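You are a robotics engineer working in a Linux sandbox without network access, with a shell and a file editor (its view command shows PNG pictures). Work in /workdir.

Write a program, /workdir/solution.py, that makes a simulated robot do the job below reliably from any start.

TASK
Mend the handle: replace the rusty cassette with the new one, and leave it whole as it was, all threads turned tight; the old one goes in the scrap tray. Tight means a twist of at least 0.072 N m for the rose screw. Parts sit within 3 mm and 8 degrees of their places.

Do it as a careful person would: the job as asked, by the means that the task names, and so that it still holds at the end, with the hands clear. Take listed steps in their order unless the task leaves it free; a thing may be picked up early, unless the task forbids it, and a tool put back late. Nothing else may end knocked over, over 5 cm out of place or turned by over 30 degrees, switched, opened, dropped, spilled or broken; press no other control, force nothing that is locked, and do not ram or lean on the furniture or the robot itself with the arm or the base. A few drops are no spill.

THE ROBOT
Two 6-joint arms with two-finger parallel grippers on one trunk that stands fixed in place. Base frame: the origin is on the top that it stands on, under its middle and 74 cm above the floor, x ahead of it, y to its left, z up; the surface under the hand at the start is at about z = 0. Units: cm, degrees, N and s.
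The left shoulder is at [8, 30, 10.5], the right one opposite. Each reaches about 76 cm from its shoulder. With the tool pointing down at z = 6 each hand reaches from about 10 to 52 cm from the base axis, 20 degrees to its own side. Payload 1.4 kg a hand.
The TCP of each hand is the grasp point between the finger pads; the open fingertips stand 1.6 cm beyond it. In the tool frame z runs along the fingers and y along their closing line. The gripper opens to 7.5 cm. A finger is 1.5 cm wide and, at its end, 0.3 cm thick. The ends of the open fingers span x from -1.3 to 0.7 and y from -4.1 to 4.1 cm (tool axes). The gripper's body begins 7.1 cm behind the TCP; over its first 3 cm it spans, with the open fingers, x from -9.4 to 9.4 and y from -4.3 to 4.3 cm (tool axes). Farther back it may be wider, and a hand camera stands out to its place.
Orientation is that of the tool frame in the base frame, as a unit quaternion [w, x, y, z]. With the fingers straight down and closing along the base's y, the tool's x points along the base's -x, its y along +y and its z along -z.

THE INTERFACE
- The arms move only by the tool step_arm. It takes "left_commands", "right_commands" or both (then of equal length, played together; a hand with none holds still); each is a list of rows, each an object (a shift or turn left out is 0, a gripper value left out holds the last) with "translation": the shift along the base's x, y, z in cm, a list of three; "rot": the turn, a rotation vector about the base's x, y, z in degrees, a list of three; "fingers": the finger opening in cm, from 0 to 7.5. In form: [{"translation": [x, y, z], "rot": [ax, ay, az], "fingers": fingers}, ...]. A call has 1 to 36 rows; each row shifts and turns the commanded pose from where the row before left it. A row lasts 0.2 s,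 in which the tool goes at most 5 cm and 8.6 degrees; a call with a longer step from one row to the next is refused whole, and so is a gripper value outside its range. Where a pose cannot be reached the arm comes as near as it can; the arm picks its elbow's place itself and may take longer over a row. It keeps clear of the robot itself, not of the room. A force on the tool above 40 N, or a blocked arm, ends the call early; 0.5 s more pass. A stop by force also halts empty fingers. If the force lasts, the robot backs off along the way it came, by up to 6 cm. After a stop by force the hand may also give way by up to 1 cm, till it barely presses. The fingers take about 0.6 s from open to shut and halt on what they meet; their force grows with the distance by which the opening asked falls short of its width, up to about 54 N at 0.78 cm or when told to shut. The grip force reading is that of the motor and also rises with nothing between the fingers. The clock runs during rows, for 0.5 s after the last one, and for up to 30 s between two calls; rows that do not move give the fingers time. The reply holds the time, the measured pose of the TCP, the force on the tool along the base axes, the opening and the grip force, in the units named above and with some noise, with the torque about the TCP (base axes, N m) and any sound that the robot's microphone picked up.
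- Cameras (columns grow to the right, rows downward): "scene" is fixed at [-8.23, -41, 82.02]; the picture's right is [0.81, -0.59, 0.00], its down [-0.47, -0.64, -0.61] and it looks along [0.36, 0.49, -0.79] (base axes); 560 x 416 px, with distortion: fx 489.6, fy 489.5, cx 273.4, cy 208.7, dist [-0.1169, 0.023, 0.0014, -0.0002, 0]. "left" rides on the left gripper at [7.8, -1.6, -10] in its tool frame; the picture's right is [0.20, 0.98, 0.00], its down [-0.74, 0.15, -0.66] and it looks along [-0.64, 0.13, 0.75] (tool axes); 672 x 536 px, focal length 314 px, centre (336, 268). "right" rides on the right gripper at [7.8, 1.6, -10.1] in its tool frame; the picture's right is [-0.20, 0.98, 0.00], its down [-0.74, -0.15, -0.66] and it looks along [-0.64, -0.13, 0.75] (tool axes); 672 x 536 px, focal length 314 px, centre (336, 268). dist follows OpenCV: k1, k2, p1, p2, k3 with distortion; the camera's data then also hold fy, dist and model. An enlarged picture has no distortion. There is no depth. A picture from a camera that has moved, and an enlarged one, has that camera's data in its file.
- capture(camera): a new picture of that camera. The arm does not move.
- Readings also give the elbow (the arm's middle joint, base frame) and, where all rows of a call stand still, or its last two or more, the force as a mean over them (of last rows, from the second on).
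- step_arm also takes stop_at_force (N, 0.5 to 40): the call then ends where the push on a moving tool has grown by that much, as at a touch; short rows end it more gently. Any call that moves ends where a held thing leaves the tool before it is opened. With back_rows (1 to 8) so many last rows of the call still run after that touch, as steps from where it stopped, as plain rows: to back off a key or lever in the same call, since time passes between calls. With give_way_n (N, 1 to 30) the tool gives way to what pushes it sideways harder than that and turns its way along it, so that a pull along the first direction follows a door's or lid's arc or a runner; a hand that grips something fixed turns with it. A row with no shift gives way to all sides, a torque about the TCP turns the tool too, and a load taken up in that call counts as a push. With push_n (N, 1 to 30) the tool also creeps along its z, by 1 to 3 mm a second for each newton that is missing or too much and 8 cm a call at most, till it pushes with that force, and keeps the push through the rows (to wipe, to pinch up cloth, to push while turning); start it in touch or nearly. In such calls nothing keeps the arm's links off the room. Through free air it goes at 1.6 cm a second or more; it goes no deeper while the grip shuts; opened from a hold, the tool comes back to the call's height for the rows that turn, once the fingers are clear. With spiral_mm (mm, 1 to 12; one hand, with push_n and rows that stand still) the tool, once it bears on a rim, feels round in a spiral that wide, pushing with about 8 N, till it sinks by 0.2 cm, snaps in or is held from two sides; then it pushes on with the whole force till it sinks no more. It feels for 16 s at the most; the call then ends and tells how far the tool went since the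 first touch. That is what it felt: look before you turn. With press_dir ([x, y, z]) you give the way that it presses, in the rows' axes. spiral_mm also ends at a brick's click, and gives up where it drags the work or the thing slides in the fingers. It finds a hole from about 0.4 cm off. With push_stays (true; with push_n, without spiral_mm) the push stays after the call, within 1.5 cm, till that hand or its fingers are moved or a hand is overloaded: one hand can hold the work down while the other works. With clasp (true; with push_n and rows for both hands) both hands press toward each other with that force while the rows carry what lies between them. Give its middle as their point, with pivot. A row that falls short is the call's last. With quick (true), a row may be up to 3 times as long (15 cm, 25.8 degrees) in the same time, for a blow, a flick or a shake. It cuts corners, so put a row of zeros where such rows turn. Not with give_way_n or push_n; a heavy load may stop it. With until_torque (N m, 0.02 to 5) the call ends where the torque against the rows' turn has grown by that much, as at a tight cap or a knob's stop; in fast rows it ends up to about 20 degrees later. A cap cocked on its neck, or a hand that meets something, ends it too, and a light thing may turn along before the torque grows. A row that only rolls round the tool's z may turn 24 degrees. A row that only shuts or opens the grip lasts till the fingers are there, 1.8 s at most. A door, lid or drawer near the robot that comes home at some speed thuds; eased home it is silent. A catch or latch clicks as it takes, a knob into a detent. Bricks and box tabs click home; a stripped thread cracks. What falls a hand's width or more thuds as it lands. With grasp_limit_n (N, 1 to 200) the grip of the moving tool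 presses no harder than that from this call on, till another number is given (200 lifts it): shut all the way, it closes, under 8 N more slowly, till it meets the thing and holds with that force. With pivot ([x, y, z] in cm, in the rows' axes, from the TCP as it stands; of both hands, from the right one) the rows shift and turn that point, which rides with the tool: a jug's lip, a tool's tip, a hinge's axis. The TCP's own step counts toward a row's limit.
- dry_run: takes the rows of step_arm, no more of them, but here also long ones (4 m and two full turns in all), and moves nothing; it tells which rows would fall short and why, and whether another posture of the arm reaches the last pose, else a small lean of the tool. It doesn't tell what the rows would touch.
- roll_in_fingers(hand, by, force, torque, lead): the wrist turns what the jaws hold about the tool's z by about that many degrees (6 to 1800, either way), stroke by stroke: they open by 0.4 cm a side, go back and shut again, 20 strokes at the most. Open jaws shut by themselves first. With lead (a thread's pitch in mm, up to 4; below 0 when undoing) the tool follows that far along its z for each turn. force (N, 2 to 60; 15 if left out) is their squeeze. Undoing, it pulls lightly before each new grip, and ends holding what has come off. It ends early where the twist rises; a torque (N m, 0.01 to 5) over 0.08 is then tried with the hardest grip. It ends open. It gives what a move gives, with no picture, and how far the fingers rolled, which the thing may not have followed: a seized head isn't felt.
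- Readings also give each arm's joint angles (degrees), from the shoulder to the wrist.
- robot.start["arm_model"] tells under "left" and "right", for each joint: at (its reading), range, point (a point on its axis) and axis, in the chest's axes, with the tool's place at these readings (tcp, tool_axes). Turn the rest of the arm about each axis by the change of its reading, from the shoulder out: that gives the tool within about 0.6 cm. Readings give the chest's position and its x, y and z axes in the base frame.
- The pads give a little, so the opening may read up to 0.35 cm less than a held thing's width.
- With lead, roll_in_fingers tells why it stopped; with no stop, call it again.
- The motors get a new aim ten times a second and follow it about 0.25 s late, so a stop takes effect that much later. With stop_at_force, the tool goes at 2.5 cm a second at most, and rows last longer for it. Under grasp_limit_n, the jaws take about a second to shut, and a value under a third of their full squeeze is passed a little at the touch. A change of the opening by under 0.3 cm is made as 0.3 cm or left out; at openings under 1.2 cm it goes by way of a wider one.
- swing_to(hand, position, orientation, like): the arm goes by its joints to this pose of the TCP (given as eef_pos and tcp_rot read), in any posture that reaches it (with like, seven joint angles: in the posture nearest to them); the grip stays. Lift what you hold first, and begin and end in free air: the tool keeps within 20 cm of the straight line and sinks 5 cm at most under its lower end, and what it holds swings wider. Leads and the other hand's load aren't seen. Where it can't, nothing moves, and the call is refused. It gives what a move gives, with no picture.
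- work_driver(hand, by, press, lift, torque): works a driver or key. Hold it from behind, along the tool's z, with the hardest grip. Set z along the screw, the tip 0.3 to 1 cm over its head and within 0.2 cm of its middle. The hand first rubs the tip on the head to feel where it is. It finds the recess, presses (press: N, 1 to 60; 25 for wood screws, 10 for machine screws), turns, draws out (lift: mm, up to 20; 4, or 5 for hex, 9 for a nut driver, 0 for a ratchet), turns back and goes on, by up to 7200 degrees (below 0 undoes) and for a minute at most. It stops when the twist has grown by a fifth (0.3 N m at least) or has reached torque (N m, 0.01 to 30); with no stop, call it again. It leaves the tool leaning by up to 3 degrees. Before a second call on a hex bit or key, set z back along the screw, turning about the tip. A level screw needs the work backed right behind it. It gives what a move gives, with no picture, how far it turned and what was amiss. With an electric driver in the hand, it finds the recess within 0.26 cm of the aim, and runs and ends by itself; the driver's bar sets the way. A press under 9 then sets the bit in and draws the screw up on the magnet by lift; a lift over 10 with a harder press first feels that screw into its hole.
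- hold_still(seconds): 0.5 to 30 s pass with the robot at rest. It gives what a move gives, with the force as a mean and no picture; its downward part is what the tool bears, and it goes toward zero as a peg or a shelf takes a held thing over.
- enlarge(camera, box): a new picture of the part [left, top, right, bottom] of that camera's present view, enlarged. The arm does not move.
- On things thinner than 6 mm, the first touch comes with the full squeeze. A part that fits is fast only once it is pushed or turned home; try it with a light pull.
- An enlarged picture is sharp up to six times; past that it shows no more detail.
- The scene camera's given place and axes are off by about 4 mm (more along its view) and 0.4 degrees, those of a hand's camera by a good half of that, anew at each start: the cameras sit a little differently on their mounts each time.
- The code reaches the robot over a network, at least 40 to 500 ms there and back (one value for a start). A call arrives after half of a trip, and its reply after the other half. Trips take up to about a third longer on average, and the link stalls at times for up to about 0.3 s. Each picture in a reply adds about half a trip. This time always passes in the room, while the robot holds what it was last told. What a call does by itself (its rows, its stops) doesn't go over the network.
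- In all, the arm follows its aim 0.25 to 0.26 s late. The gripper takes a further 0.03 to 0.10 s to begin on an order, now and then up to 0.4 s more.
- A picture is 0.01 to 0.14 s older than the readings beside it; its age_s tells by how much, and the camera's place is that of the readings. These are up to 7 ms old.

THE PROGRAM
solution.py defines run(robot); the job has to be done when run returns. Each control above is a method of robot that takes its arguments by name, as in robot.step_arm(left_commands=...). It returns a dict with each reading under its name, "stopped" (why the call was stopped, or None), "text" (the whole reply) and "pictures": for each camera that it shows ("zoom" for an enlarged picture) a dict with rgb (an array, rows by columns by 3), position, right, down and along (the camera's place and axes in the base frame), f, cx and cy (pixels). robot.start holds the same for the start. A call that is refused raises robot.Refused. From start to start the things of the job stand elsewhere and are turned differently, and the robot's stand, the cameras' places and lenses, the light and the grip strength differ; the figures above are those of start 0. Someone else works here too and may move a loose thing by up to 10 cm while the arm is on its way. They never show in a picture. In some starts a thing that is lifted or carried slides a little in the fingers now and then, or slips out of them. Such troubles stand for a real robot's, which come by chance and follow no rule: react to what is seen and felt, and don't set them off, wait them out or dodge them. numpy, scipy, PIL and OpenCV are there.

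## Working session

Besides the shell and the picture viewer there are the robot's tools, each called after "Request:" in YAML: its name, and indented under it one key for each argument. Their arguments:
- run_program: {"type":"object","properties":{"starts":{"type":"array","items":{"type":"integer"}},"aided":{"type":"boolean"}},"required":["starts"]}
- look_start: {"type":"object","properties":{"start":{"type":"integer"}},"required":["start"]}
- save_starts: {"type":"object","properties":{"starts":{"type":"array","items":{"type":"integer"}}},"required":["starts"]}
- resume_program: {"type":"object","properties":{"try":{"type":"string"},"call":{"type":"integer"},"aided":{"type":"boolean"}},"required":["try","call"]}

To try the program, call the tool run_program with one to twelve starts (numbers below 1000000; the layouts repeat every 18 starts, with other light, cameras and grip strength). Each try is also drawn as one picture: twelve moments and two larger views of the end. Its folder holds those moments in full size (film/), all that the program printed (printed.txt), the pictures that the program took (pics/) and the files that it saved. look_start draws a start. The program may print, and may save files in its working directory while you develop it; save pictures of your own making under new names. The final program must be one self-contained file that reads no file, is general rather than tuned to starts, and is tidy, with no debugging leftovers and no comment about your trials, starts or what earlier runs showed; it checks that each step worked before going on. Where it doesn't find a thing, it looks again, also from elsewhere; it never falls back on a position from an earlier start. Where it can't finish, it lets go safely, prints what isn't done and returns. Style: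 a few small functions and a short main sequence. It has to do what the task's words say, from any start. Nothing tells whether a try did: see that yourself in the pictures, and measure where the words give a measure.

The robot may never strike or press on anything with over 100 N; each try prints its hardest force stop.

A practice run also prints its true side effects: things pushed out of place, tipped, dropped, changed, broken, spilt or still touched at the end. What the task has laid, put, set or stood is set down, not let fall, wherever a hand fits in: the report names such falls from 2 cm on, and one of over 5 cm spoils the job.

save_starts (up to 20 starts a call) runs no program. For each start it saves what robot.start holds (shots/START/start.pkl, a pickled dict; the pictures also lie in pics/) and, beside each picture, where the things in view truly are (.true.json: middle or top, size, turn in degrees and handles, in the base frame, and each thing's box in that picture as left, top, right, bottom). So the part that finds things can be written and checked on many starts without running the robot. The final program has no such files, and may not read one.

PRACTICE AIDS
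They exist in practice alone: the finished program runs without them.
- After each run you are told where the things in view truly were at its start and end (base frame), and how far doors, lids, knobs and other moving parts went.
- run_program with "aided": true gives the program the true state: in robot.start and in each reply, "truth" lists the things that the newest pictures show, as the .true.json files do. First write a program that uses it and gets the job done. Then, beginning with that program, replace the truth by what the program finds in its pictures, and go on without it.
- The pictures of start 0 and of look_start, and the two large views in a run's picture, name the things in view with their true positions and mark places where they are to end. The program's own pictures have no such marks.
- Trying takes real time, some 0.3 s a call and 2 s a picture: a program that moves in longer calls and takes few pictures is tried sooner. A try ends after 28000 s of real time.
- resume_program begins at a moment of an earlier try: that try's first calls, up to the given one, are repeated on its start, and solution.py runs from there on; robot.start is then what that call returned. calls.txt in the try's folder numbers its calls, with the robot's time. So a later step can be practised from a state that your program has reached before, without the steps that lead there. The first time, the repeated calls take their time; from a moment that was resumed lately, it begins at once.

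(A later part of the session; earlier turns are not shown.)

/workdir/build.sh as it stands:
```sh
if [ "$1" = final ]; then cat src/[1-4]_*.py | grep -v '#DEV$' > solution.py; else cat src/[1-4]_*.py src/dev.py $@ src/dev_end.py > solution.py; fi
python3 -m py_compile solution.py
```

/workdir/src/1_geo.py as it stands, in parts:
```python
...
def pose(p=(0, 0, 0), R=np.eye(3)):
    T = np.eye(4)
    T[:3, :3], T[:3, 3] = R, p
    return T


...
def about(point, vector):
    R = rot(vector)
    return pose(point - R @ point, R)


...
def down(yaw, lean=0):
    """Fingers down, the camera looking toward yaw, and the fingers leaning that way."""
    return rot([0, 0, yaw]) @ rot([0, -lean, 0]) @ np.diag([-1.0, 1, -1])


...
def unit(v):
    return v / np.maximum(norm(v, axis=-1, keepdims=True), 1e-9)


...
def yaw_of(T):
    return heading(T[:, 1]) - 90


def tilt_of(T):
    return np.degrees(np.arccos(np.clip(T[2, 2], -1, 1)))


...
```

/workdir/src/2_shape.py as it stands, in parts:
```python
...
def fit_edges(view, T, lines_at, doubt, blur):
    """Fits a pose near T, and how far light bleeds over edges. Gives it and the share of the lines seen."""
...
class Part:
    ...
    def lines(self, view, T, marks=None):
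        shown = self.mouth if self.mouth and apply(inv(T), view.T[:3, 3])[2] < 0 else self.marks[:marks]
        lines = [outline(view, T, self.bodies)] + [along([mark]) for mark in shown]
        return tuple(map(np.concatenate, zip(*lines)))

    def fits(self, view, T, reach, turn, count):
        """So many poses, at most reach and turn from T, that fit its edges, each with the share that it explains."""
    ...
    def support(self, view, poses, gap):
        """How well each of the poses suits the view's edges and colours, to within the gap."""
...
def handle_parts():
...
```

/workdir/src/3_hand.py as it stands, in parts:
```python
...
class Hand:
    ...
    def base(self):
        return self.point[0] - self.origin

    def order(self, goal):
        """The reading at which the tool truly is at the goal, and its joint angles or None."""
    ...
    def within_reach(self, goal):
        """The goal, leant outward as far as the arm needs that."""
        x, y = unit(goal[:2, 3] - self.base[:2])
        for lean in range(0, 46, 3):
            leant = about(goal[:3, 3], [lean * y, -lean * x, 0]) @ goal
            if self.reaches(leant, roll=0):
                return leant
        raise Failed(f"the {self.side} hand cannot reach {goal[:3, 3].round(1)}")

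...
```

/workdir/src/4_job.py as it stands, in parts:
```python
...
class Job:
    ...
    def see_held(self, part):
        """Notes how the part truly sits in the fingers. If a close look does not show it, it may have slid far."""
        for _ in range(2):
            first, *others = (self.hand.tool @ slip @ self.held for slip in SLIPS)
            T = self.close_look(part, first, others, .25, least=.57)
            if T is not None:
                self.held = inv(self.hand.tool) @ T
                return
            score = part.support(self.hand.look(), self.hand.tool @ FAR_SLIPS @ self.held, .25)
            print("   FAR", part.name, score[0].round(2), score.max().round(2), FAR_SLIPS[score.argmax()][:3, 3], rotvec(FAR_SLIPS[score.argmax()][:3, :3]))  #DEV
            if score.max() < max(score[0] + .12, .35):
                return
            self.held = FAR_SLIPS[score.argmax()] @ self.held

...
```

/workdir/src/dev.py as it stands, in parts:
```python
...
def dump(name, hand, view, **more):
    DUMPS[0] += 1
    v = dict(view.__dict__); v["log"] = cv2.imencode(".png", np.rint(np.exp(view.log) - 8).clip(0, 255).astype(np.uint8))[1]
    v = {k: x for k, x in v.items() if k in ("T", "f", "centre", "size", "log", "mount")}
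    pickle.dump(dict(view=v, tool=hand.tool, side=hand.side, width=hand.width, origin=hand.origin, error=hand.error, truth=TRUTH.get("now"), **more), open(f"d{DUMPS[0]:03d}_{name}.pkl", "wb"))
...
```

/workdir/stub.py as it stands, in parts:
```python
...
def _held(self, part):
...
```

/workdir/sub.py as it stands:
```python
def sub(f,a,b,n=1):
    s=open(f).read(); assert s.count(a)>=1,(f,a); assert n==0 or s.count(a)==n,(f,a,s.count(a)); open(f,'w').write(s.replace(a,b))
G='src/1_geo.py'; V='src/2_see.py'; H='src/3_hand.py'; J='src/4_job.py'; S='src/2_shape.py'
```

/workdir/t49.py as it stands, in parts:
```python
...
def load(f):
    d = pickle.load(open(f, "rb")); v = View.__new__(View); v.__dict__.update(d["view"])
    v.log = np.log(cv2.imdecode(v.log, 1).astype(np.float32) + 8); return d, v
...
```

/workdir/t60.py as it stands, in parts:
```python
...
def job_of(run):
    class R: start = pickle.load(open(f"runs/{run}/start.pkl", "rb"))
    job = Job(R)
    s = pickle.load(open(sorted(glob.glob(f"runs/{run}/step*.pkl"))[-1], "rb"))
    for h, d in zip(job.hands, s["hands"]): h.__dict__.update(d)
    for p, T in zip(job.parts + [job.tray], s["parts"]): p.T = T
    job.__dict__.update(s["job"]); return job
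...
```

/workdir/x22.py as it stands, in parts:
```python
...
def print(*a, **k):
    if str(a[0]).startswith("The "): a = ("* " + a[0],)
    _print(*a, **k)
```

```bash
cd /workdir; tail -32 runs/129_start3/log.txt | cut -c1-220; echo; echo ==8; grep -E "^\* |FALSE|FAR|DONE|ROUND|PLAN|^   to |RESULT|HEARD|stop:" runs/129_start8/log.txt | cut -c1-170 | uniq | grep -v "force on the tool changed" | tail -n +28 | head -60
```

```text
   gripped 2.03 [0.11 0.21 0.07] [-0.01 -0.04  0.05]
   lifted 2.03 [-0.4  0.4 -2. ] [ 0.03 -0.05  0.06]
   to [-9.  -4.7  0.8] -90 yaw 0 314.4 call 197
   carry [ 8.   8.3  8.3  8.3  8.6  8.6  8.6  8.6  8.6  8.6  8.9  8.9  9.2 11.3 11.9 11.9 11.9 11.9 11.9 11.9 11.9 11.6 11.3 11.  10.7 10.4 10.1  9.8  9.2  8.3  8.3  8.3  8. ]
   stop: , approached as far as the arm can: row 9 (row 9: the arm would meet the robot's body; short by 0.3 cm and 3.0 degrees) [-8.02 -9.04  8.53]
* The lever: the right hand was stopped on its way.
   to [-9.  -4.7  0.8] -90 yaw 0 320.4 call 200
   carry [ 8.6  8.6  8.6  8.9  8.9  8.9  9.2 11.3 11.9 12.2 12.2 11.9 11.9 11.9 11.9 11.6 11.3 11.  10.7 10.4 10.1  9.8  8.6  8.3  8.3  8.3  8. ]
   stop: , approached as far as the arm can: row 4 (row 4: the arm would meet the robot's body; short by 0.4 cm and 3.0 degrees) [-8.09 -9.02  8.71]
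* The lever: the right hand was stopped on its way.
   to [-5.6 -8.   0.8] 0 yaw 90 325.2 call 203
   carry [8.6 8.6 8.6 8.3 8.3 8.3 8.3 8. ]
   stop: , approached as far as the arm can: row 2 (row 2: the arm would meet the robot's body; short by 0.5 cm and 0.0 degrees) [-8.25 -9.02  9.1 ]
* The lever: the right hand was stopped on its way.
   to [-5.6 -8.   0.8] 0 yaw 90 329.4 call 206
   carry [8.6 8.6 8.6 8.3 8.3 8.3 8.3 8. ]
   door right 2 of 2 0.5 [-0.01  0.02  0.  ] [ 0.03 -0.06  0.03]
   see lever [-5.68 -8.19  4.42] -0 -> [ 0.03 -0.    0.02] [ 0.1  0.5 -0.2] 0.7 | err [0.1 0.1 0.1] 0 
   stop: stopped in row 7 (right hand): the force on the tool changed by as much as was a [-5.53 -8.65  4.41]
   lowered [ 0.1  0.1 -1. ] [ 0.12  0.09 -0.03] [ 0.04 -0.13  0.09]
   see lever [-5.6 -8.   0.8] 0 -> [-0.03 -0.04 -0.01] [0.  0.4 0. ] 0.88 | err [ 0.1  0.1 -0. ] 0 
PLAN lever right yaw -270 lean 28 345.4 call 217
   door right 4 of 4 0.7 [-0.03  0.01 -0.02] [ 0.02 -0.01  0.03]
   see lever [-5.63 -8.04  0.79] 0 -> [-0.01  0.03 -0.  ] [0.  0.2 0.1] 0.9 | err [ 0.1  0.1 -0. ] 0 
   stop: , approached as far as the arm can: row 5 (row 5: the arm would meet the robot's body; short by 0.4 cm and 0.0 degrees) [-5.57 -8.77  6.03]
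   lowered [-0.2  0.7  0.3] [0.03 0.   1.57] [-0.15 -0.06  0.08]
   stop: , approached as far as the arm can: row 1 (row 1: the arm would meet the robot's body; short by 0.4 cm and 0.0 degrees) [-5.57 -8.77  6.03]
   lowered [-0.2  0.1 -0.1] [0.03 0.   1.57] [-0.15 -0.06  0.08]
   stop: , approached as far as the arm can: row 1 (row 1: the arm would meet the robot's body; short by 0.4 cm and 0.0 degrees) [-5.57 -8.77  6.03]
   lowered [ 0.1 -0.5 -0.6] [0.03 0.   1.57] [-0.15 -0.06  0.08]
* The lever: something is in the way down.
RESULT failed the lever cannot be found 357.5

==8
PLAN lever right yaw -56 lean 90 393.8 call 223
* The lever: it is not where it was.
ROUND lever ([-1.4, -17.6, 1.2], 95) 0.76 [([-1.4, -17.5, 1.0], 91)]
PLAN lever right yaw -56 lean 90 444.8 call 246
   to [ 8.7  -8.    3.26] 0 yaw 90 477.8 call 257
   FAR lever 0.45 0.45 [0.19 0.   0.58] [0. 6. 0.]
* The lever: it is not where it was.
ROUND lever ([5.9, -3.0, 2.7], 3) 0.75 [([5.9, -3.0, 2.8], 0)]
PLAN lever right yaw -253 lean 0 520.3 call 289
   to [0.  0.  6.1] 0 yaw 90 551.3 call 300
   HEARD snap at 566.0
DONE (1.5, 12)
PLAN lever right yaw -270 lean 0 570.4 call 313
   HEARD pop at 582.1
   to [-5.6 -8.   0.8] 0 yaw 90 582.1 call 322
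PLAN lever left yaw -90 lean 7 600.3 call 334
   to [ 9.  10.   0.8] 90 yaw 0 625.5 call 346
DONE cross [ 9.  10.   0.8]
PLAN lever left yaw 1 lean 7 643.8 call 358
   to [0.  0.  6.1] 0 yaw -90 655.2 call 367
* The lever: something is in the way down.
   to [0.  0.  6.1] 0 yaw -90 672.0 call 379
* The lever: something is in the way down.
   to [-5.6 -8.   0.8] 0 yaw -90 686.3 call 391
PLAN lever right yaw -270 lean 0 701.7 call 403
   to [0.  0.  6.1] 0 yaw 90 724.9 call 414
   stop: stopped in row 18 (right hand): the held thing left the tool; the commanded pose [-1.35 -2.02 13.11]
* The lever: the right hand has lost its load on its way.
ROUND lever None 0.24 [([-21.1, 1.3, 2.0], 179)]
ROUND lever None 0.22 [([-21.1, 1.3, 2.0], 179)]
ROUND lever None 0.24 [([-21.1, 1.3, 2.0], 179)]
ROUND lever ([-21.0, 1.5, 2.3], 180) 0.53 [([-21.1, 1.3, 2.0], 179)]
   stop: , approached as far as the arm can: row 12 (row 12: the arm would meet the robot's body; short by 0.4 cm and 2.0 degrees) [-19.67   4.06  14.99]
ROUND lever None 0.32 [([-21.1, 1.3, 2.0], 179)]
ROUND lever ([31.0, 22.9, 5.5], 158) 0.43 [([-21.1, 1.3, 2.0], 179)]
ROUND lever None 0.31 [([-21.1, 1.3, 2.0], 179)]
ROUND lever None 0.25 [([-21.1, 1.3, 2.0], 179)]
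ROUND lever None 0.34 [([-21.1, 1.3, 2.0], 179)]
ROUND lever None 0.3 [([-21.1, 1.3, 2.0], 179)]
ROUND lever ([-21.1, 1.4, 2.2], 179) 0.44 [([-21.1, 1.3, 2.0], 179)]
   stop: , approached as far as the arm can: row 13 (row 13: the arm would meet the robot's body; short by 1.8 cm and 7.0 degrees) [-19.96   4.83  14.9 ]
ROUND lever None 0.28 [([-21.1, 1.3, 2.0], 179)]
ROUND lever None 0.2 [([-21.1, 1.3, 2.0], 179)]
ROUND lever None 0.24 [([-21.1, 1.3, 2.0], 179)]
ROUND lever None 0.25 [([-21.1, 1.3, 2.0], 179)]
ROUND lever None 0.33 [([-21.1, 1.3, 2.0], 179)]
ROUND lever None 0.28 [([-21.1, 1.3, 2.0], 179)]
ROUND lever None 0.33 [([-21.1, 1.3, 2.0], 179)]
ROUND lever None 0.25 [([-21.1, 1.3, 2.0], 179)]
ROUND lever None 0.27 [([-21.1, 1.3, 2.0], 179)]
ROUND lever None 0.24 [([-21.1, 1.3, 2.0], 179)]
RESULT failed the lever cannot be found 1399.3
```

View /workdir/runs/129_start12/film.png

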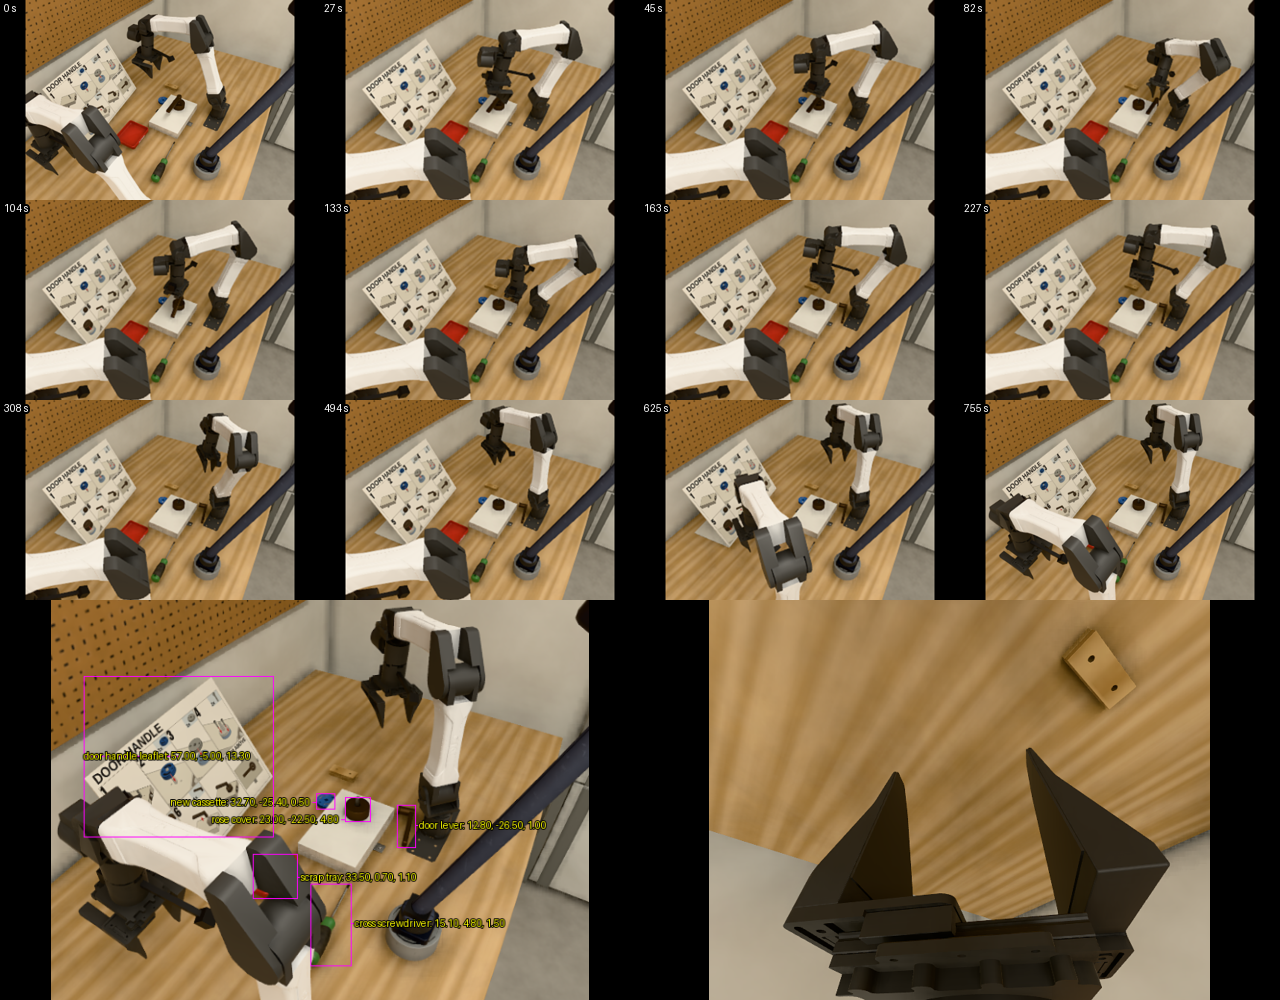

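```bash
cd /workdir; export OMP_NUM_THREADS=1; awk '/call 367/,/call 391/' runs/129_start8/log.txt | grep -v carry | cut -c1-170; echo; awk '/call 225/,/snap at 426/' runs/129_start16/log.txt | grep -v carry | cut -c1-170; cat > t90.py <<'E'
from t60 import *
job = job_of("129_start3"); h = job.hands[1]
for z in (6, 8, 11, 13.6, 15):
    T = pose([-5.57, -8.77, z], down(90, 28))
    q = h.order(T)[1]
    try: W = h.within_reach(T); r = round(180 - tilt_of(W))
    except Failed as e: r = e
    print(z, q, r)
print(h.range)
E
python3 t90.py
```

```text
   to [0.  0.  6.1] 0 yaw -90 655.2 call 367
   door left 3 of 3 1.4 [-0.01 -0.03 -0.07] [-0.05 -0.04 -0.02]
   see lever [ 0.13 -0.14  9.22] 0 -> [-0.    0.25 -0.  ] [-0.2 -0.2  0. ] 0.68 | err [0.  0.3 0.3] 0 
   stop: stopped in row 3 (left hand): the force on the tool changed by as much as was as [-0.02 -0.28 12.46]
   lowered [-1.5  1.2 -2.3] [-0.03 -0.22  2.7 ] [-0.27 -0.04 -0.15]
   stop: stopped in row 3 (left hand): the force on the tool changed by as much as was as [ 0.04 -0.25 12.47]
   lowered [-0.3  0.5 -1.7] [ 0.03 -0.18  2.71] [-0.6  -0.2   0.02]
   stop: stopped in row 3 (left hand): the force on the tool changed by as much as was as [ 0.06 -0.26 12.46]
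   lowered [-0.4  0.   1.3] [ 0.05 -0.19  2.7 ] [-0.28 -0.03  0.02]
* The lever: something is in the way down.
   to [0.  0.  6.1] 0 yaw -90 672.0 call 379
   door left 3 of 3 1.5 [-0.01 -0.01 -0.04] [ 0.01 -0.01  0.05]
   see lever [-0.13  0.09  9.1 ] -0 -> [-0.    0.25 -0.  ] [-0.2 -0.2 -0.5] 0.61 | err [-0.   0.6  0.3] -0 
   stop: stopped in row 3 (left hand): the force on the tool changed by as much as was as [ 0.14 -0.51 12.45]
   lowered [-2.   2.1 -1.4] [ 0.11 -0.18  2.68] [-0.89 -0.36  0.17]
   stop: stopped in row 3 (left hand): the force on the tool changed by as much as was as [ 0.14 -0.54 12.4 ]
   lowered [ 0.6 -0.8  3.6] [ 0.11 -0.22  2.64] [-0.49 -0.28  0.17]
   stop: stopped in row 4 (left hand): the force on the tool changed by as much as was as [ 0.11 -0.52 12.42]
   lowered [-0.3 -1.6  1.6] [ 0.08 -0.2   2.66] [-0.82 -0.45  0.1 ]
* The lever: something is in the way down.
   to [-5.6 -8.   0.8] 0 yaw -90 686.3 call 391

   to [0.  0.  6.1] 0 yaw 90 386.0 call 225
   door right 4 of 4 0.2 [0.   0.02 0.  ] [ 0.02 -0.07  0.04]
   see lever [-0.   -0.23  9.3 ] -0 -> None 0.92 | err None [([33.0, 7.0, 11.3], -89.0, 0)]
   FAR lever 0.42 0.43 [-0.25  0.    0.  ] [0. 0. 0.]
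   stop: stopped in row 4 (right hand): the force on the tool changed by as much as was a [-0.04 -0.44 12.14]
   lowered [0.4 0.6 1.3] [-0.04 -0.06  2.36] [ 0.09 -0.02 -0.05]
   stop: stopped in row 3 (right hand): the force on the tool changed by as much as was a [-0.19 -0.54 12.17]
   lowered [-0.6 -0.8 -1.7] [-0.19 -0.16  2.39] [-0.08  0.13  0.05]
   stop: stopped in row 3 (right hand): the force on the tool changed by as much as was a [-0.25 -0.67 12.12]
   lowered [-1.4 -0.2  1.5] [-0.25 -0.29  2.34] [-0.16  0.07 -0.12]
* The lever: something is in the way down.
   to [0.  0.  6.1] 0 yaw 90 408.9 call 238
   door right 4 of 4 11.2 [ 0.08 -0.08 -0.  ] [-0.02 -0.12 -0.15]
   see lever [0.24 0.14 9.34] -0 -> None 0.92 | err None [([33.3, 7.3, 11.4], -89.0, 0)]
   FAR lever 0.4 0.41 [-0.25  0.    0.  ] [0. 0. 0.]
   stop: stopped in row 9 (right hand): the force on the tool changed by as much as was a [ 0.   -0.23  9.85]
   lowered [ 0.3  0.  -0.3] [0.   0.16 0.07] [0.58 0.23 0.22]
   pressed [-1.7 -0.1 12.9] [-0.02  0.1  -0.15] 2.01
   pressed [-0.2 -0.1 19.3] [-0.08  0.14 -0.25] 2.01
   HEARD snap at 426.7
6 [ -4.4 -33.9 143.6  74.2  59.5 -90.3] 28
8 [ -4.4 -34.2 139.2  78.9  59.5 -90.2] 28
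11 [ -4.4 -33.9 132.2  85.5  59.5 -90.2] 28
13.6 [ -4.3 -32.9 125.8  90.9  59.4 -90.1] the right hand cannot reach [-5.6 -8.8 13.6]
15 [ -4.3 -32.2 122.2  93.8  59.4 -90.1] the right hand cannot reach [-5.6 -8.8 15. ]
[[-148.  173.]
 [ -88.  118.]
 [   2.  175.]
 [ -88.   88.]
 [   2.  178.]
 [-118.  118.]]
```

```bash
cd /workdir; export OMP_NUM_THREADS=1; cat > t91.py <<'E'
import sys
exec(open("t49.py").read().split("def first_wides")[0])
exec(open("src/3_hand.py").read() + open("src/4_job.py").read().split("def retried")[0])
np.set_printoptions(precision=2, suppress=True, linewidth=200)
lever = handle_parts()[0]; k = int(sys.argv[1]); rows = []
fs = [f for f in sorted(glob.glob("runs/*_start*/d*_held.pkl")) if int(f[5:8]) >= 106]
for f in fs[k::2]:
    d = pickle.load(open(f, "rb"))
    if d["part"] != "lever" or d["width"] < 1.9: continue
    d, v = load(f); T = d["T"]; true = d["true"]
    if tilt_of(T) > 4: continue
    cands = [(A, s) for A, s in lever.fits(v, T, .25, 10, 3)]
    own = fit_edges(v, T, lambda T: lever.lines(v, T), np.array([.125, .125, .2, 3, 3, 6]), lever.blur)
    ys = np.arange(-.4, .41, .05); sup = lever.support(v, np.array([T @ pose([0, y, 0]) for y in ys]), .12)
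    rows.append(dict(f=f[5:], T=T, true=true, cands=cands, own=own, sup=sup, yaw=yaw_of(d["tool"]), found=d["found"]))
pickle.dump(rows, open(f"tmp/l{k}.pkl", "wb"))
E
time (python3 t91.py 0 & python3 t91.py 1; wait); cat > t92.py <<'E'
import pickle, numpy as np
from numpy.linalg import norm, inv
np.set_printoptions(precision=2, suppress=True, linewidth=200)
rows = sum((pickle.load(open(f"tmp/l{k}.pkl", "rb")) for k in (0, 1)), [])
def choose(r, own):
    best, most = r["T"], 0
    for A, s in [r["own"]] * own + r["cands"]:
        score = s - .12 * min(norm((A - r["T"])[:3, 3]) / .25, 1.5)
        if s > .57 and score > most + .28:
            best, most = A, score
    return best
rt = [r for r in rows if r["true"] is not None and norm((r["T"] - r["true"])[:3, 3]) < .7]
print(len(rows), len(rt))
for name, fn in dict(nominal=lambda r: r["T"], now=lambda r: choose(r, 0), own=lambda r: choose(r, 1), ownonly=lambda r: r["own"][0], sup=lambda r: r["T"] @ np.array([[1,0,0,0],[0,1,0,-.4+.05*r["sup"].argmax()],[0,0,1,0],[0,0,0,1]])).items():
    e = np.array([(inv(r["true"]) @ fn(r))[:2, 3] for r in rt]); m = np.array([(inv(r["T"]) @ fn(r))[:2, 3] for r in rows])
    print(f"{name:8s} mean", e.mean(0), "sd", e.std(0), ">.2:", (abs(e).max(1) > .2).sum(), ">.3:", (abs(e).max(1) > .3).sum(), "| moved >.2:", (abs(m).max(1) > .2).sum(), "mean move", m.mean(0))
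E
python3 t92.py
```

```text
283 161
nominal  mean [-0.   -0.02] sd [0.07 0.13] >.2: 18 >.3: 7 | moved >.2: 0 mean move [ 0. -0.]
now      mean [0.01 0.02] sd [0.07 0.13] >.2: 19 >.3: 8 | moved >.2: 17 mean move [0.01 0.04]
own      mean [ 0.01 -0.01] sd [0.07 0.14] >.2: 20 >.3: 8 | moved >.2: 6 mean move [0.01 0.01]
ownonly  mean [ 0.   -0.02] sd [0.07 0.13] >.2: 18 >.3: 7 | moved >.2: 0 mean move [0. 0.]
sup      mean [-0.    0.01] sd [0.07 0.12] >.2: 15 >.3: 6 | moved >.2: 36 mean move [0.   0.02]
real	0m52.236s
user	1m32.827s
sys	0m7.695s
```

```bash
cd /workdir; export OMP_NUM_THREADS=1; cat >> t92.py <<'E'
for r in sorted(rt, key=lambda r: r["f"]):
    e = (inv(r["true"]) @ r["T"])[:3, 3]; n = (inv(r["T"]) @ choose(r, 0))[:3, 3]
    if abs(e[:2]).max() > .2 or abs(n).max() > .2:
        print(r["f"][:18], "at", r["T"][:3, 3].round(0), "yaw", round(r["yaw"]), "nom err", e, "now moves", n[:2], "sup", round(-.4 + .05 * r["sup"].argmax(), 2), round(r["sup"].max() - r["sup"][8], 2), "own", round(r["own"][1], 2), [round(s, 2) for _, s in r["cands"]])
E
python3 t92.py | tail -n +7 | sed 's/np.float64//g'
```

```text
106_start297/d012_ at [ 5. -8.  4.] yaw -270 nom err [-0.1  -0.03 -0.1 ] now moves [0.14 0.23] sup 0.15 0.03 own 0.42 [(0.59), (0.5), (0.48)]
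110_start290/d011_ at [-6. -8.  4.] yaw -270 nom err [-0.06 -0.    0.08] now moves [ 0.01 -0.25] sup -0.05 0.02 own 0.56 [(0.56), (0.6), (0.54)]
118_start11/d011_h at [ 6. -8.  4.] yaw 90 nom err [-0.23  0.05 -0.07] now moves [0.02 0.  ] sup 0.0 0.0 own 0.68 [(0.68), (0.64), (0.59)]
119_start4/d221_he at [ 0. -0.  9.] yaw -270 nom err [ 0.24 -0.04  0.64] now moves [-0. -0.] sup 0.0 0.0 own 0.42 [(0.47), (0.51), (0.53)]
120_start0/d040_he at [-6. -8.  4.] yaw -90 nom err [0.09 0.28 0.23] now moves [ 0.   -0.12] sup -0.15 0.01 own 0.56 [(0.6), (0.47), (0.2)]
120_start2/d111_he at [-0. -0.  9.] yaw 90 nom err [-0.12 -0.05 -0.  ] now moves [0.02 0.25] sup 0.3 0.04 own 0.57 [(0.58), (0.57), (0.53)]
120_start3/d037_he at [ 0. -0.  9.] yaw 90 nom err [ 0.07 -0.24  0.63] now moves [-0.  0.] sup 0.4 0.11 own 0.51 [(0.56), (0.49), (0.36)]
120_start3/d038_he at [0. 0. 9.] yaw 88 nom err [ 0.03 -0.36  0.45] now moves [0. 0.] sup 0.4 0.15 own 0.62 [(0.56), (0.62), (0.62)]
120_start3/d039_he at [-6. -8.  4.] yaw 88 nom err [ 0.06 -0.35  0.3 ] now moves [0. 0.] sup 0.4 0.11 own 0.61 [(0.56), (0.61), (0.64)]
120_start7/d111_he at [-0. -0.  9.] yaw 90 nom err [-0.05 -0.3   0.19] now moves [0. 0.] sup -0.05 0.0 own 0.34 [(0.42), (0.31), (0.47)]
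122_start8/d013_he at [-6. -8.  4.] yaw -269 nom err [-0.13  0.22  0.14] now moves [ 0.02 -0.13] sup -0.15 0.04 own 0.73 [(0.83), (0.73), (0.49)]
124_start1/d010_he at [-6. -8.  4.] yaw 90 nom err [-0.04 -0.18 -0.05] now moves [0.02 0.24] sup 0.2 0.05 own 0.73 [(0.82), (0.73), (0.69)]
129_start16/d040_h at [-0. -0.  9.] yaw 90 nom err [-0.08  0.2  -0.  ] now moves [0. 0.] sup -0.2 0.03 own 0.5 [(0.46), (0.44), (0.31)]
129_start16/d041_h at [0. 0. 9.] yaw 90 nom err [-0.14  0.27 -0.06] now moves [-0.  0.] sup -0.2 0.03 own 0.52 [(0.53), (0.5), (0.28)]
129_start2/d016_he at [-5. -8.  4.] yaw 89 nom err [0.05 0.41 0.16] now moves [-0.  0.] sup -0.4 0.18 own 0.2 [(0.34), (0.34), (0.32)]
129_start2/d028_he at [-6. -8.  4.] yaw 90 nom err [ 0.08 -0.02  0.21] now moves [-0.    0.25] sup 0.0 0.0 own 0.56 [(0.56), (0.59), (0.56)]
129_start2/d040_he at [-0. -0.  9.] yaw -90 nom err [ 0.07 -0.22 -0.  ] now moves [-0.1  -0.01] sup 0.0 0.0 own 0.5 [(0.85), (0.67), (0.75)]
129_start3/d017_he at [-5. -8.  4.] yaw 89 nom err [0.17 0.23 0.23] now moves [ 0.02 -0.14] sup -0.15 0.05 own 0.49 [(0.6), (0.53), (0.19)]
129_start5/d016_he at [-6. -8.  4.] yaw -269 nom err [0.05 0.33 0.33] now moves [0. 0.] sup -0.1 0.01 own 0.39 [(0.48), (0.43), (0.36)]
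129_start5/d019_he at [ 0. -0.  9.] yaw -270 nom err [ 0.04 -0.11 -0.07] now moves [0.01 0.24] sup 0.2 0.02 own 0.69 [(0.76), (0.69), (0.46)]
129_start5/d036_he at [10. 10.  4.] yaw 0 nom err [-0.03 -0.5  -0.16] now moves [0. 0.] sup 0.05 0.02 own 0.45 [(0.41), (0.48), (0.23)]
129_start8/d113_he at [-6. -8.  4.] yaw -270 nom err [-0.09  0.24  0.13] now moves [ 0.   -0.01] sup -0.05 0.02 own 0.8 [(0.8), (0.75), (0.76)]
129_start8/d116_he at [ 9. 10.  4.] yaw 0 nom err [ 0.07 -0.45 -0.11] now moves [-0.09  0.13] sup 0.05 0.01 own 0.67 [(0.61), (0.35), (0.37)]
129_start8/d119_he at [ 0. -0.  9.] yaw -90 nom err [0.03 0.09 0.32] now moves [0.   0.25] sup 0.25 0.06 own 0.52 [(0.68), (0.52), (0.47)]
129_start8/d120_he at [-0.  0.  9.] yaw -90 nom err [-0.03  0.32  0.3 ] now moves [-0.    0.25] sup -0.1 0.0 own 0.55 [(0.55), (0.55), (0.61)]
```

```bash
cd /workdir; export OMP_NUM_THREADS=1; cat > e7.py <<'E'
from sub import *
sub(J, "max(score[0] + .12, .35)", "max(score[0] + .12, .27)")
sub(H, '''        """The goal, leant outward as far as the arm needs that."""
        x, y = unit(goal[:2, 3] - self.base[:2])
        for lean in range(0, 46, 3):
            leant = about(goal[:3, 3], [lean * y, -lean * x, 0]) @ goal
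''', '''        """The goal, leant outward as far as the arm needs that, and if need be without its own lean."""
        x, y = unit(goal[:2, 3] - self.base[:2])
        for T, lean in product((goal, pose(goal[:3, 3], down(yaw_of(goal)))), range(0, 46, 3)):
            leant = about(T[:3, 3], [lean * y, -lean * x, 0]) @ T
''')
E
python3 e7.py; python3 t90.py | head -5; python3 - <<'E'
from t60 import *
job = job_of("129_start3"); h = job.hands[1]
for lean in (0, 6, 15, 30, 45):
    T = pose([-5.57, -8.77, 15], down(90, 28)); x, y = unit(T[:2, 3] - h.base[:2])
    print(lean, h.order(about(T[:3, 3], [lean * y, -lean * x, 0]) @ T)[1])
T = pose([-5.57, -8.77, 15], down(90, 0)); print(h.order(T)[1])
E
```

```text
6 [ -4.4 -33.9 143.6  74.2  59.5 -90.3] 28
8 [ -4.4 -34.2 139.2  78.9  59.5 -90.2] 28
11 [ -4.4 -33.9 132.2  85.5  59.5 -90.2] 28
13.6 [ -4.3 -32.9 125.8  90.9  59.4 -90.1] 3
15 [ -4.3 -32.2 122.2  93.8  59.4 -90.1] 9
0 [ -4.3 -32.2 122.2  93.8  59.4 -90.1]
6 [ -8.8 -36.4 124.5  93.1  56.4 -95.2]
15 [ -17.9  -41.8  127.9   93.9   50.7 -106. ]
30 [ -42.2  -44.8  133.9  104.8   40.2 -139.9]
45 [ -73.2  -37.9  143.6  123.2   42.4 -190.1]
[ 30.9 -27.9 120.3  89.5  87.5 -54.4]
```

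```bash
cd /workdir; sh build.sh final; diff final_v2.py solution.py; grep -n "DEV\|TRUTH\|dump(\|open(\|pickle" solution.py; awk 'length>125' solution.py | wc -l; cp solution.py final_v3.py; cp -r src src_bak21
```

```text
724c724
<         """The goal, leant outward as far as the arm needs that."""
---
>         """The goal, leant outward as far as the arm needs that, and if need be without its own lean."""
726,727c726,727
<         for lean in range(0, 46, 3):
<             leant = about(goal[:3, 3], [lean * y, -lean * x, 0]) @ goal
---
>         for T, lean in product((goal, pose(goal[:3, 3], down(yaw_of(goal)))), range(0, 46, 3)):
>             leant = about(T[:3, 3], [lean * y, -lean * x, 0]) @ T
913,914c913,916
< SLIPS = [pose([0, 0, out]) @ about(np.array([0, 0, 1.2]), [0, tip, 0])   # how a part may have moved in the fingers
<          for out in (0, .4, .8, 1.2) for tip in (0, -6, 6, -12, 12, -20, 20)]
---
> PADS = np.array([0, 0, 1.2])    # a part may slide out between the fingers and tip about this point: a little, or far
> SLIPS = [pose([0, 0, out]) @ about(PADS, [0, tip, 0]) for out in (0, .4, .8, 1.2) for tip in (0, -6, 6, -12, 12, -20, 20)]
> FAR_SLIPS = np.array([about(PADS, [0, tip, 0]) @ pose([x, 0, out])
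>                       for x, out, tip in grid((0, -.25, .25), np.arange(0, 2.2, .15), sorted(range(-45, 46, 3), key=abs))])
1140,1144c1142,1152
<         """Notes how the part truly sits in the fingers."""
<         first, *others = (self.hand.tool @ slip @ self.held for slip in SLIPS)
<         T = self.close_look(part, first, others, .25, least=.57)
<         if T is not None:
<             self.held = inv(self.hand.tool) @ T
---
>         """Notes how the part truly sits in the fingers. If a close look does not show it, it may have slid far."""
>         for _ in range(2):
>             first, *others = (self.hand.tool @ slip @ self.held for slip in SLIPS)
>             T = self.close_look(part, first, others, .25, least=.57)
>             if T is not None:
>                 self.held = inv(self.hand.tool) @ T
>                 return
>             score = part.support(self.hand.look(), self.hand.tool @ FAR_SLIPS @ self.held, .25)
>             if score.max() < max(score[0] + .12, .27):
>                 return
>             self.held = FAR_SLIPS[score.argmax()] @ self.held
1158,1159c1166,1167
<     def parking(self, part):
<         """The free places on the door at which the part can be left."""
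---
>     def parking(self, part, brief=False):
>         """The free places on the door at which the part can be left. For a new grip the lever may lie crosswise."""
1161a1170
>             places += brief * (spots([(9, -4.7), (9, 10)], .8, [90]) + spots([(-9, -4.7)], .8, [-90]))
1184c1193,1194
<         return (workable(tool) and (tilt_of(G) > 145 and norm(G[:2, 3]) < 2 or not on_spindle(T))
---
>         firm = tilt_of(G) > 145 and norm(G[:2, 3]) < 2 and apply(G, [0, 0, TIP])[2] < part.tip + 1.1
>         return (workable(tool) and (firm or not on_spindle(T))
1201c1211
<         for spot in self.parking(part):
---
>         for spot in self.parking(part, brief=True):
1204,1205c1214,1215
<         for roll in (70, 90, 180) * int(tilt_of(part.T) > 45):
<             yield list(rolled(part, self.parking(part), roll))
---
>         for roll, brief in product((70, 90, 180) * int(tilt_of(part.T) > 45), (False, True)):
>             yield list(rolled(part, self.parking(part, brief), roll))
4
```

Request:
run_program:
  starts: [370,371,372,373,374,375,376,377,378,379,380,381]
  aided: false

```text
start 370: the program ran to its end; ended at 1316 s after 580 calls; force stops 0; side effects: none; picture: runs/130_start370/film.png
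truly, at the start (base frame, cm): new cassette middle [16.9, -7.6, 0.5], turned 165.0 degrees; rose cover middle [33.0, -12.5, 4.8], turned -90.0 degrees; door lever middle [33.0, -7.6, 8.1], turned -90.0 degrees; handle scrap top [43.0, 19.4, 0.4], turned -69.0 degrees; scrap tray middle [43.0, 19.4, 1.1], turned -69.0 degrees; cross screwdriver middle [26.5, 20.7, 1.5], turned -103.0 degrees; door handle leaflet middle [64.8, -12.9, 13.3], turned -83.0 degrees
truly, at the end (base frame, cm): rose cover middle [33.0, -12.5, 4.8], turned -90.0 degrees; door lever middle [33.0, -7.6, 8.1], turned -90.0 degrees; rusty cassette middle [42.1, 20.1, 0.9], turned -60.0 degrees; handle scrap top [43.0, 19.4, 0.4], turned -69.0 degrees; cross screwdriver middle [26.5, 20.7, 1.5], turned -103.0 degrees; scrap tray middle [43.0, 19.4, 1.1], turned -69.0 degrees
The lever: the right hand has lost its load on its way.

start 371: the program ran to its end; ended at 1025 s after 520 calls; force stops 0; side effects: none; picture: runs/130_start371/film.png
truly, at the start (base frame, cm): new cassette middle [18.8, -15.7, 0.5], turned 123.0 degrees; rose cover middle [28.0, -2.5, 4.8], turned -90.0 degrees; door lever middle [28.0, 2.4, 8.1], turned -90.0 degrees; handle scrap top [36.3, 30.4, 0.4], turned -90.0 degrees; scrap tray middle [36.3, 30.4, 1.1], turned -90.0 degrees; cross screwdriver middle [20.8, 21.8, 1.5], turned -56.0 degrees; door handle leaflet middle [60.0, -3.4, 13.3], turned -94.0 degrees
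truly, at the end (base frame, cm): new cassette middle [28.0, -2.5, 4.0], turned 90.0 degrees; rose plate middle [28.0, -2.5, 4.9], turned -90.0 degrees; rose screw middle [28.0, -0.7, 4.3], turned -149.0 degrees; rose screw middle [28.0, -4.3, 4.3], turned -167.0 degrees; rose cover middle [28.0, -2.5, 4.8], turned -90.0 degrees; door lever middle [28.0, 2.4, 8.1], turned -90.0 degrees; rusty cassette middle [35.5, 30.4, 0.9], turned -90.0 degrees; handle scrap top [36.3, 30.4, 0.4], turned -90.0 degrees; scrap tray middle [36.3, 30.4, 1.1], turned -90.0 degrees; cross screwdriver middle [20.8, 21.8, 1.5], turned -56.0 degrees

start 372: the program ran to its end; ended at 1338 s after 606 calls; force stops 0; side effects: none; picture: runs/130_start372/film.png
truly, at the start (base frame, cm): new cassette middle [32.7, -25.4, 0.5], turned -123.0 degrees; rose cover middle [23.0, -22.5, 4.8], turned -90.0 degrees; door lever middle [23.0, -17.6, 8.1], turned -90.0 degrees; handle scrap top [33.5, 0.7, 0.4], turned -90.0 degrees; door handle leaflet middle [57.0, -5.0, 13.3], turned -84.0 degrees; scrap tray middle [33.5, 0.7, 1.1], turned -90.0 degrees; cross screwdriver middle [15.1, 4.8, 1.5], turned -84.0 degrees
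truly, at the end (base frame, cm): new cassette middle [23.0, -22.5, 4.0], turned -90.0 degrees; rose cover middle [23.0, -22.5, 4.8], turned -90.0 degrees; door lever middle [23.0, -17.6, 8.1], turned -90.0 degrees; rusty cassette middle [32.9, -0.1, 0.9], turned -60.0 degrees; handle scrap top [33.5, 0.7, 0.4], turned -90.0 degrees; cross screwdriver middle [15.1, 4.8, 1.5], turned -84.0 degrees
The lever: the right hand was stopped on its way.
The lever: it is not where it was.
The lever: the right hand was stopped on its way.
The lever: the right hand was stopped on its way.

start 373: the program ran to its end; ended at 1026 s after 510 calls; force stops 0; side effects: none; picture: runs/130_start373/film.png
truly, at the start (base frame, cm): new cassette middle [19.1, -21.5, 0.5], turned -31.0 degrees; rose cover middle [33.0, -17.5, 4.8], turned -90.0 degrees; door lever middle [33.0, -12.6, 8.1], turned -90.0 degrees; handle scrap top [41.1, 14.9, 0.4], turned -70.0 degrees; scrap tray middle [41.1, 14.9, 1.1], turned -70.0 degrees; cross screwdriver middle [25.4, 8.9, 1.5], turned -102.0 degrees; door handle leaflet middle [64.3, -5.1, 13.3], turned -91.0 degrees
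truly, at the end (base frame, cm): rose cover middle [33.0, -17.5, 4.8], turned -90.0 degrees; door lever middle [33.0, -12.6, 8.1], turned -90.0 degrees; rusty cassette middle [41.0, 14.6, 0.9], turned -60.0 degrees; handle scrap top [41.1, 14.9, 0.4], turned -70.0 degrees; scrap tray middle [41.1, 14.9, 1.1], turned -70.0 degrees; cross screwdriver middle [25.4, 8.9, 1.5], turned -102.0 degrees

start 374: the program ran to its end; ended at 1193 s after 594 calls; force stops 0; side effects: none; picture: runs/130_start374/film.png
truly, at the start (base frame, cm): new cassette middle [28.7, -20.9, 0.5], turned 159.0 degrees; rose cover middle [33.0, -7.5, 4.8], turned -90.0 degrees; door lever middle [33.0, -2.6, 8.1], turned -90.0 degrees; handle scrap top [45.5, 25.9, 0.4], turned -67.0 degrees; scrap tray middle [45.5, 25.9, 1.1], turned -67.0 degrees; cross screwdriver middle [31.9, 19.5, 1.5], turned -93.0 degrees; door handle leaflet middle [67.8, 1.9, 13.3], turned -96.0 degrees
truly, at the end (base frame, cm): new cassette middle [33.0, -7.5, 4.0], turned 90.0 degrees; rose plate middle [33.0, -7.5, 4.9], turned -92.0 degrees; rose screw middle [33.0, -5.7, 4.3], turned 109.0 degrees; rose screw middle [33.0, -9.3, 4.3], turned 84.0 degrees; rose cover middle [33.0, -7.5, 4.8], turned -90.0 degrees; door lever middle [33.0, -2.6, 8.1], turned -90.0 degrees; rusty cassette middle [44.7, 25.9, 0.9], turned 61.0 degrees; handle scrap top [45.5, 25.9, 0.4], turned -67.0 degrees; cross screwdriver middle [31.9, 19.5, 1.5], turned -93.0 degrees; scrap tray middle [45.5, 25.9, 1.1], turned -67.0 degrees

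start 375: the program ran to its end; ended at 1526 s after 624 calls; force stops 0; side effects: none; picture: runs/130_start375/film.png
truly, at the start (base frame, cm): new cassette middle [33.9, -24.7, 0.5], turned -72.0 degrees; rose cover middle [28.0, -2.5, 4.8], turned -90.0 degrees; door lever middle [28.0, 2.4, 8.1], turned -90.0 degrees; handle scrap top [41.0, 29.5, 0.4], turned -63.0 degrees; scrap tray middle [41.0, 29.5, 1.1], turned -63.0 degrees; cross screwdriver middle [21.2, 32.2, 1.5], turned -122.0 degrees; door handle leaflet middle [57.2, -4.7, 13.3], turned -95.0 degrees
truly, at the end (base frame, cm): new cassette middle [28.0, -2.5, 4.0], turned -90.0 degrees; rose plate middle [28.0, -2.5, 4.9], turned -90.0 degrees; rose screw middle [28.0, -0.7, 4.3], turned 99.0 degrees; rose cover middle [28.0, -2.5, 4.8], turned -91.0 degrees; door lever middle [27.9, 2.4, 8.1], turned -88.0 degrees; rusty cassette middle [40.0, 29.6, 0.9], turned -30.0 degrees; handle scrap top [41.0, 29.5, 0.4], turned -63.0 degrees; cross screwdriver middle [21.2, 32.2, 1.5], turned -122.0 degrees; scrap tray middle [41.0, 29.5, 1.1], turned -63.0 degrees
The new cassette: it is not where it was.
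The new cassette: no hand can take it where it has to go.
The plate: its screws do not hang right.
The plate: its screws do not hang right.

start 376: the program ran to its end; ended at 1094 s after 571 calls; force stops 0; side effects: none; picture: runs/130_start376/film.png
truly, at the start (base frame, cm): new cassette middle [38.4, -22.4, 0.5], turned 113.0 degrees; rose cover middle [33.0, 2.5, 4.8], turned -90.0 degrees; door lever middle [33.0, 7.4, 8.1], turned -90.0 degrees; handle scrap top [49.2, 31.5, 0.4], turned -104.0 degrees; scrap tray middle [49.2, 31.5, 1.1], turned -104.0 degrees; cross screwdriver middle [20.4, 26.7, 1.5], turned -63.0 degrees; door handle leaflet middle [60.8, -1.0, 13.3], turned -98.0 degrees
truly, at the end (base frame, cm): rose plate middle [33.0, 2.5, 4.9], turned 90.0 degrees; rose cover middle [33.0, 2.5, 4.8], turned -90.0 degrees; door lever middle [33.0, 7.4, 8.1], turned -90.0 degrees; rusty cassette middle [47.6, 31.5, 0.9], turned -60.0 degrees; handle scrap top [49.2, 31.5, 0.4], turned -104.0 degrees; cross screwdriver middle [20.4, 26.7, 1.5], turned -63.0 degrees; scrap tray middle [49.2, 31.5, 1.1], turned -104.0 degrees

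start 377: the program ran to its end; ended at 1257 s after 591 calls; force stops 0; side effects: none; picture: runs/130_start377/film.png
truly, at the start (base frame, cm): new cassette middle [27.1, -38.9, 0.5], turned 119.0 degrees; rose cover middle [33.0, -17.5, 4.8], turned -90.0 degrees; door lever middle [33.0, -12.6, 8.1], turned -90.0 degrees; handle scrap top [50.7, 11.6, 0.4], turned -58.0 degrees; door handle leaflet middle [61.9, -22.7, 13.3], turned -106.0 degrees; scrap tray middle [50.7, 11.6, 1.1], turned -58.0 degrees; cross screwdriver middle [22.3, 1.5, 1.5], turned -106.0 degrees
truly, at the end (base frame, cm): rose cover middle [33.0, -17.5, 4.8], turned -90.0 degrees; door lever middle [33.0, -12.6, 8.1], turned -90.0 degrees; rusty cassette middle [50.0, 11.8, 0.9], turned 120.0 degrees; handle scrap top [50.7, 11.6, 0.4], turned -58.0 degrees; door handle leaflet middle [61.9, -22.7, 13.3], turned -106.0 degrees; cross screwdriver middle [22.3, 1.5, 1.5], turned -106.0 degrees; scrap tray middle [50.7, 11.6, 1.1], turned -58.0 degrees
The rusty cassette: the left hand has lost its load on its way.
The new cassette: it is not where it was.

start 378: the program ran to its end; ended at 717 s after 376 calls; force stops 0; side effects: none; picture: runs/130_start378/film.png
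truly, at the start (base frame, cm): new cassette middle [25.3, -23.7, 0.5], turned 161.0 degrees; rose cover middle [23.0, -12.5, 4.8], turned -90.0 degrees; door lever middle [23.0, -7.6, 8.1], turned -90.0 degrees; scrap tray middle [33.6, 15.8, 1.1], turned -76.0 degrees; door handle leaflet middle [54.1, 4.1, 13.3], turned -96.0 degrees; cross screwdriver middle [12.7, 7.0, 1.5], turned -109.0 degrees
truly, at the end (base frame, cm): new cassette middle [23.0, -12.5, 4.0], turned -90.0 degrees; rose plate middle [16.5, 2.1, 3.9], turned -135.0 degrees; rose screw middle [17.8, 3.1, 3.3], turned -154.0 degrees; rose screw middle [15.4, 0.6, 3.3], turned -11.0 degrees; rose cover middle [19.0, -5.5, 4.8], turned -90.0 degrees; door lever middle [17.5, -15.6, 2.8], turned -90.0 degrees; rusty cassette middle [32.9, 16.3, 0.9], turned -60.0 degrees; handle scrap top [33.6, 15.8, 0.4], turned -76.0 degrees; scrap tray middle [33.6, 15.8, 1.1], turned -76.0 degrees; cross screwdriver middle [12.7, 7.0, 1.5], turned -109.0 degrees
Not done, as the screws do not hang rightly in the plate: fit the plate, tighten the first screw, tighten the second screw, press on the cover, press on the lever.

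start 379: the program ran to its end; ended at 1087 s after 499 calls; force stops 0; side effects: none; picture: runs/130_start379/film.png
truly, at the start (base frame, cm): new cassette middle [22.5, -20.5, 0.5], turned 69.0 degrees; rose cover middle [28.0, -2.5, 4.8], turned -90.0 degrees; door lever middle [28.0, 2.4, 8.1], turned -90.0 degrees; handle scrap top [38.5, 27.8, 0.4], turned -76.0 degrees; scrap tray middle [38.5, 27.8, 1.1], turned -76.0 degrees; cross screwdriver middle [19.6, 22.6, 1.5], turned -113.0 degrees; door handle leaflet middle [57.5, -4.6, 13.3], turned -97.0 degrees
truly, at the end (base frame, cm): new cassette middle [28.0, -2.5, 4.0], turned 90.0 degrees; rose plate middle [28.0, -2.5, 4.9], turned 90.0 degrees; rose screw middle [28.0, -4.3, 4.3], turned -131.0 degrees; rose screw middle [28.0, -0.7, 4.3], turned 27.0 degrees; rose cover middle [28.0, -2.5, 4.8], turned -90.0 degrees; door lever middle [27.9, 2.4, 8.1], turned -89.0 degrees; rusty cassette middle [37.3, 27.9, 0.9], turned 0.0 degrees; handle scrap top [38.5, 27.8, 0.4], turned -76.0 degrees; cross screwdriver middle [19.6, 22.6, 1.5], turned -113.0 degrees; scrap tray middle [38.5, 27.8, 1.1], turned -76.0 degrees

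start 380: the program ran to its end; ended at 1143 s after 555 calls; force stops 0; side effects: none; picture: runs/130_start380/film.png
truly, at the start (base frame, cm): new cassette middle [36.4, -33.1, 0.5], turned 167.0 degrees; rose cover middle [33.0, -22.5, 4.8], turned -90.0 degrees; door lever middle [33.0, -17.6, 8.1], turned -90.0 degrees; cross screwdriver middle [32.1, 7.4, 1.5], turned -118.0 degrees; door handle leaflet middle [67.3, -19.7, 13.3], turned -91.0 degrees; scrap tray middle [49.9, 2.8, 1.1], turned -82.0 degrees
truly, at the end (base frame, cm): new cassette middle [33.0, -22.5, 4.0], turned -90.0 degrees; rose cover middle [33.0, -22.5, 4.8], turned -90.0 degrees; door lever middle [33.0, -17.6, 8.1], turned -90.0 degrees; rusty cassette middle [49.5, 2.3, 0.9], turned -120.0 degrees; handle scrap top [49.9, 2.8, 0.4], turned -82.0 degrees; cross screwdriver middle [32.1, 7.4, 1.5], turned -118.0 degrees
The rusty cassette: the right hand has lost its load on its way.
The new cassette: it is not where it was.

start 381: the program ran to its end; ended at 1152 s after 589 calls; force stops 0; side effects: none; picture: runs/130_start381/film.png
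truly, at the start (base frame, cm): new cassette middle [31.5, -44.4, 0.5], turned -88.0 degrees; rose cover middle [23.0, -17.5, 4.8], turned -90.0 degrees; door lever middle [23.0, -12.6, 8.1], turned -90.0 degrees; scrap tray middle [31.2, 17.5, 1.1], turned -98.0 degrees; door handle leaflet middle [53.7, -8.4, 13.3], turned -101.0 degrees; cross screwdriver middle [11.0, 10.6, 1.5], turned -94.0 degrees
truly, at the end (base frame, cm): rose cover middle [23.0, -17.5, 4.8], turned -90.0 degrees; door lever middle [23.0, -12.6, 8.1], turned -89.0 degrees; rusty cassette middle [30.4, 18.0, 0.9], turned -30.0 degrees; handle scrap top [31.2, 17.5, 0.4], turned -98.0 degrees; scrap tray middle [31.2, 17.5, 1.1], turned -98.0 degrees; cross screwdriver middle [11.0, 10.6, 1.5], turned -94.0 degrees
```

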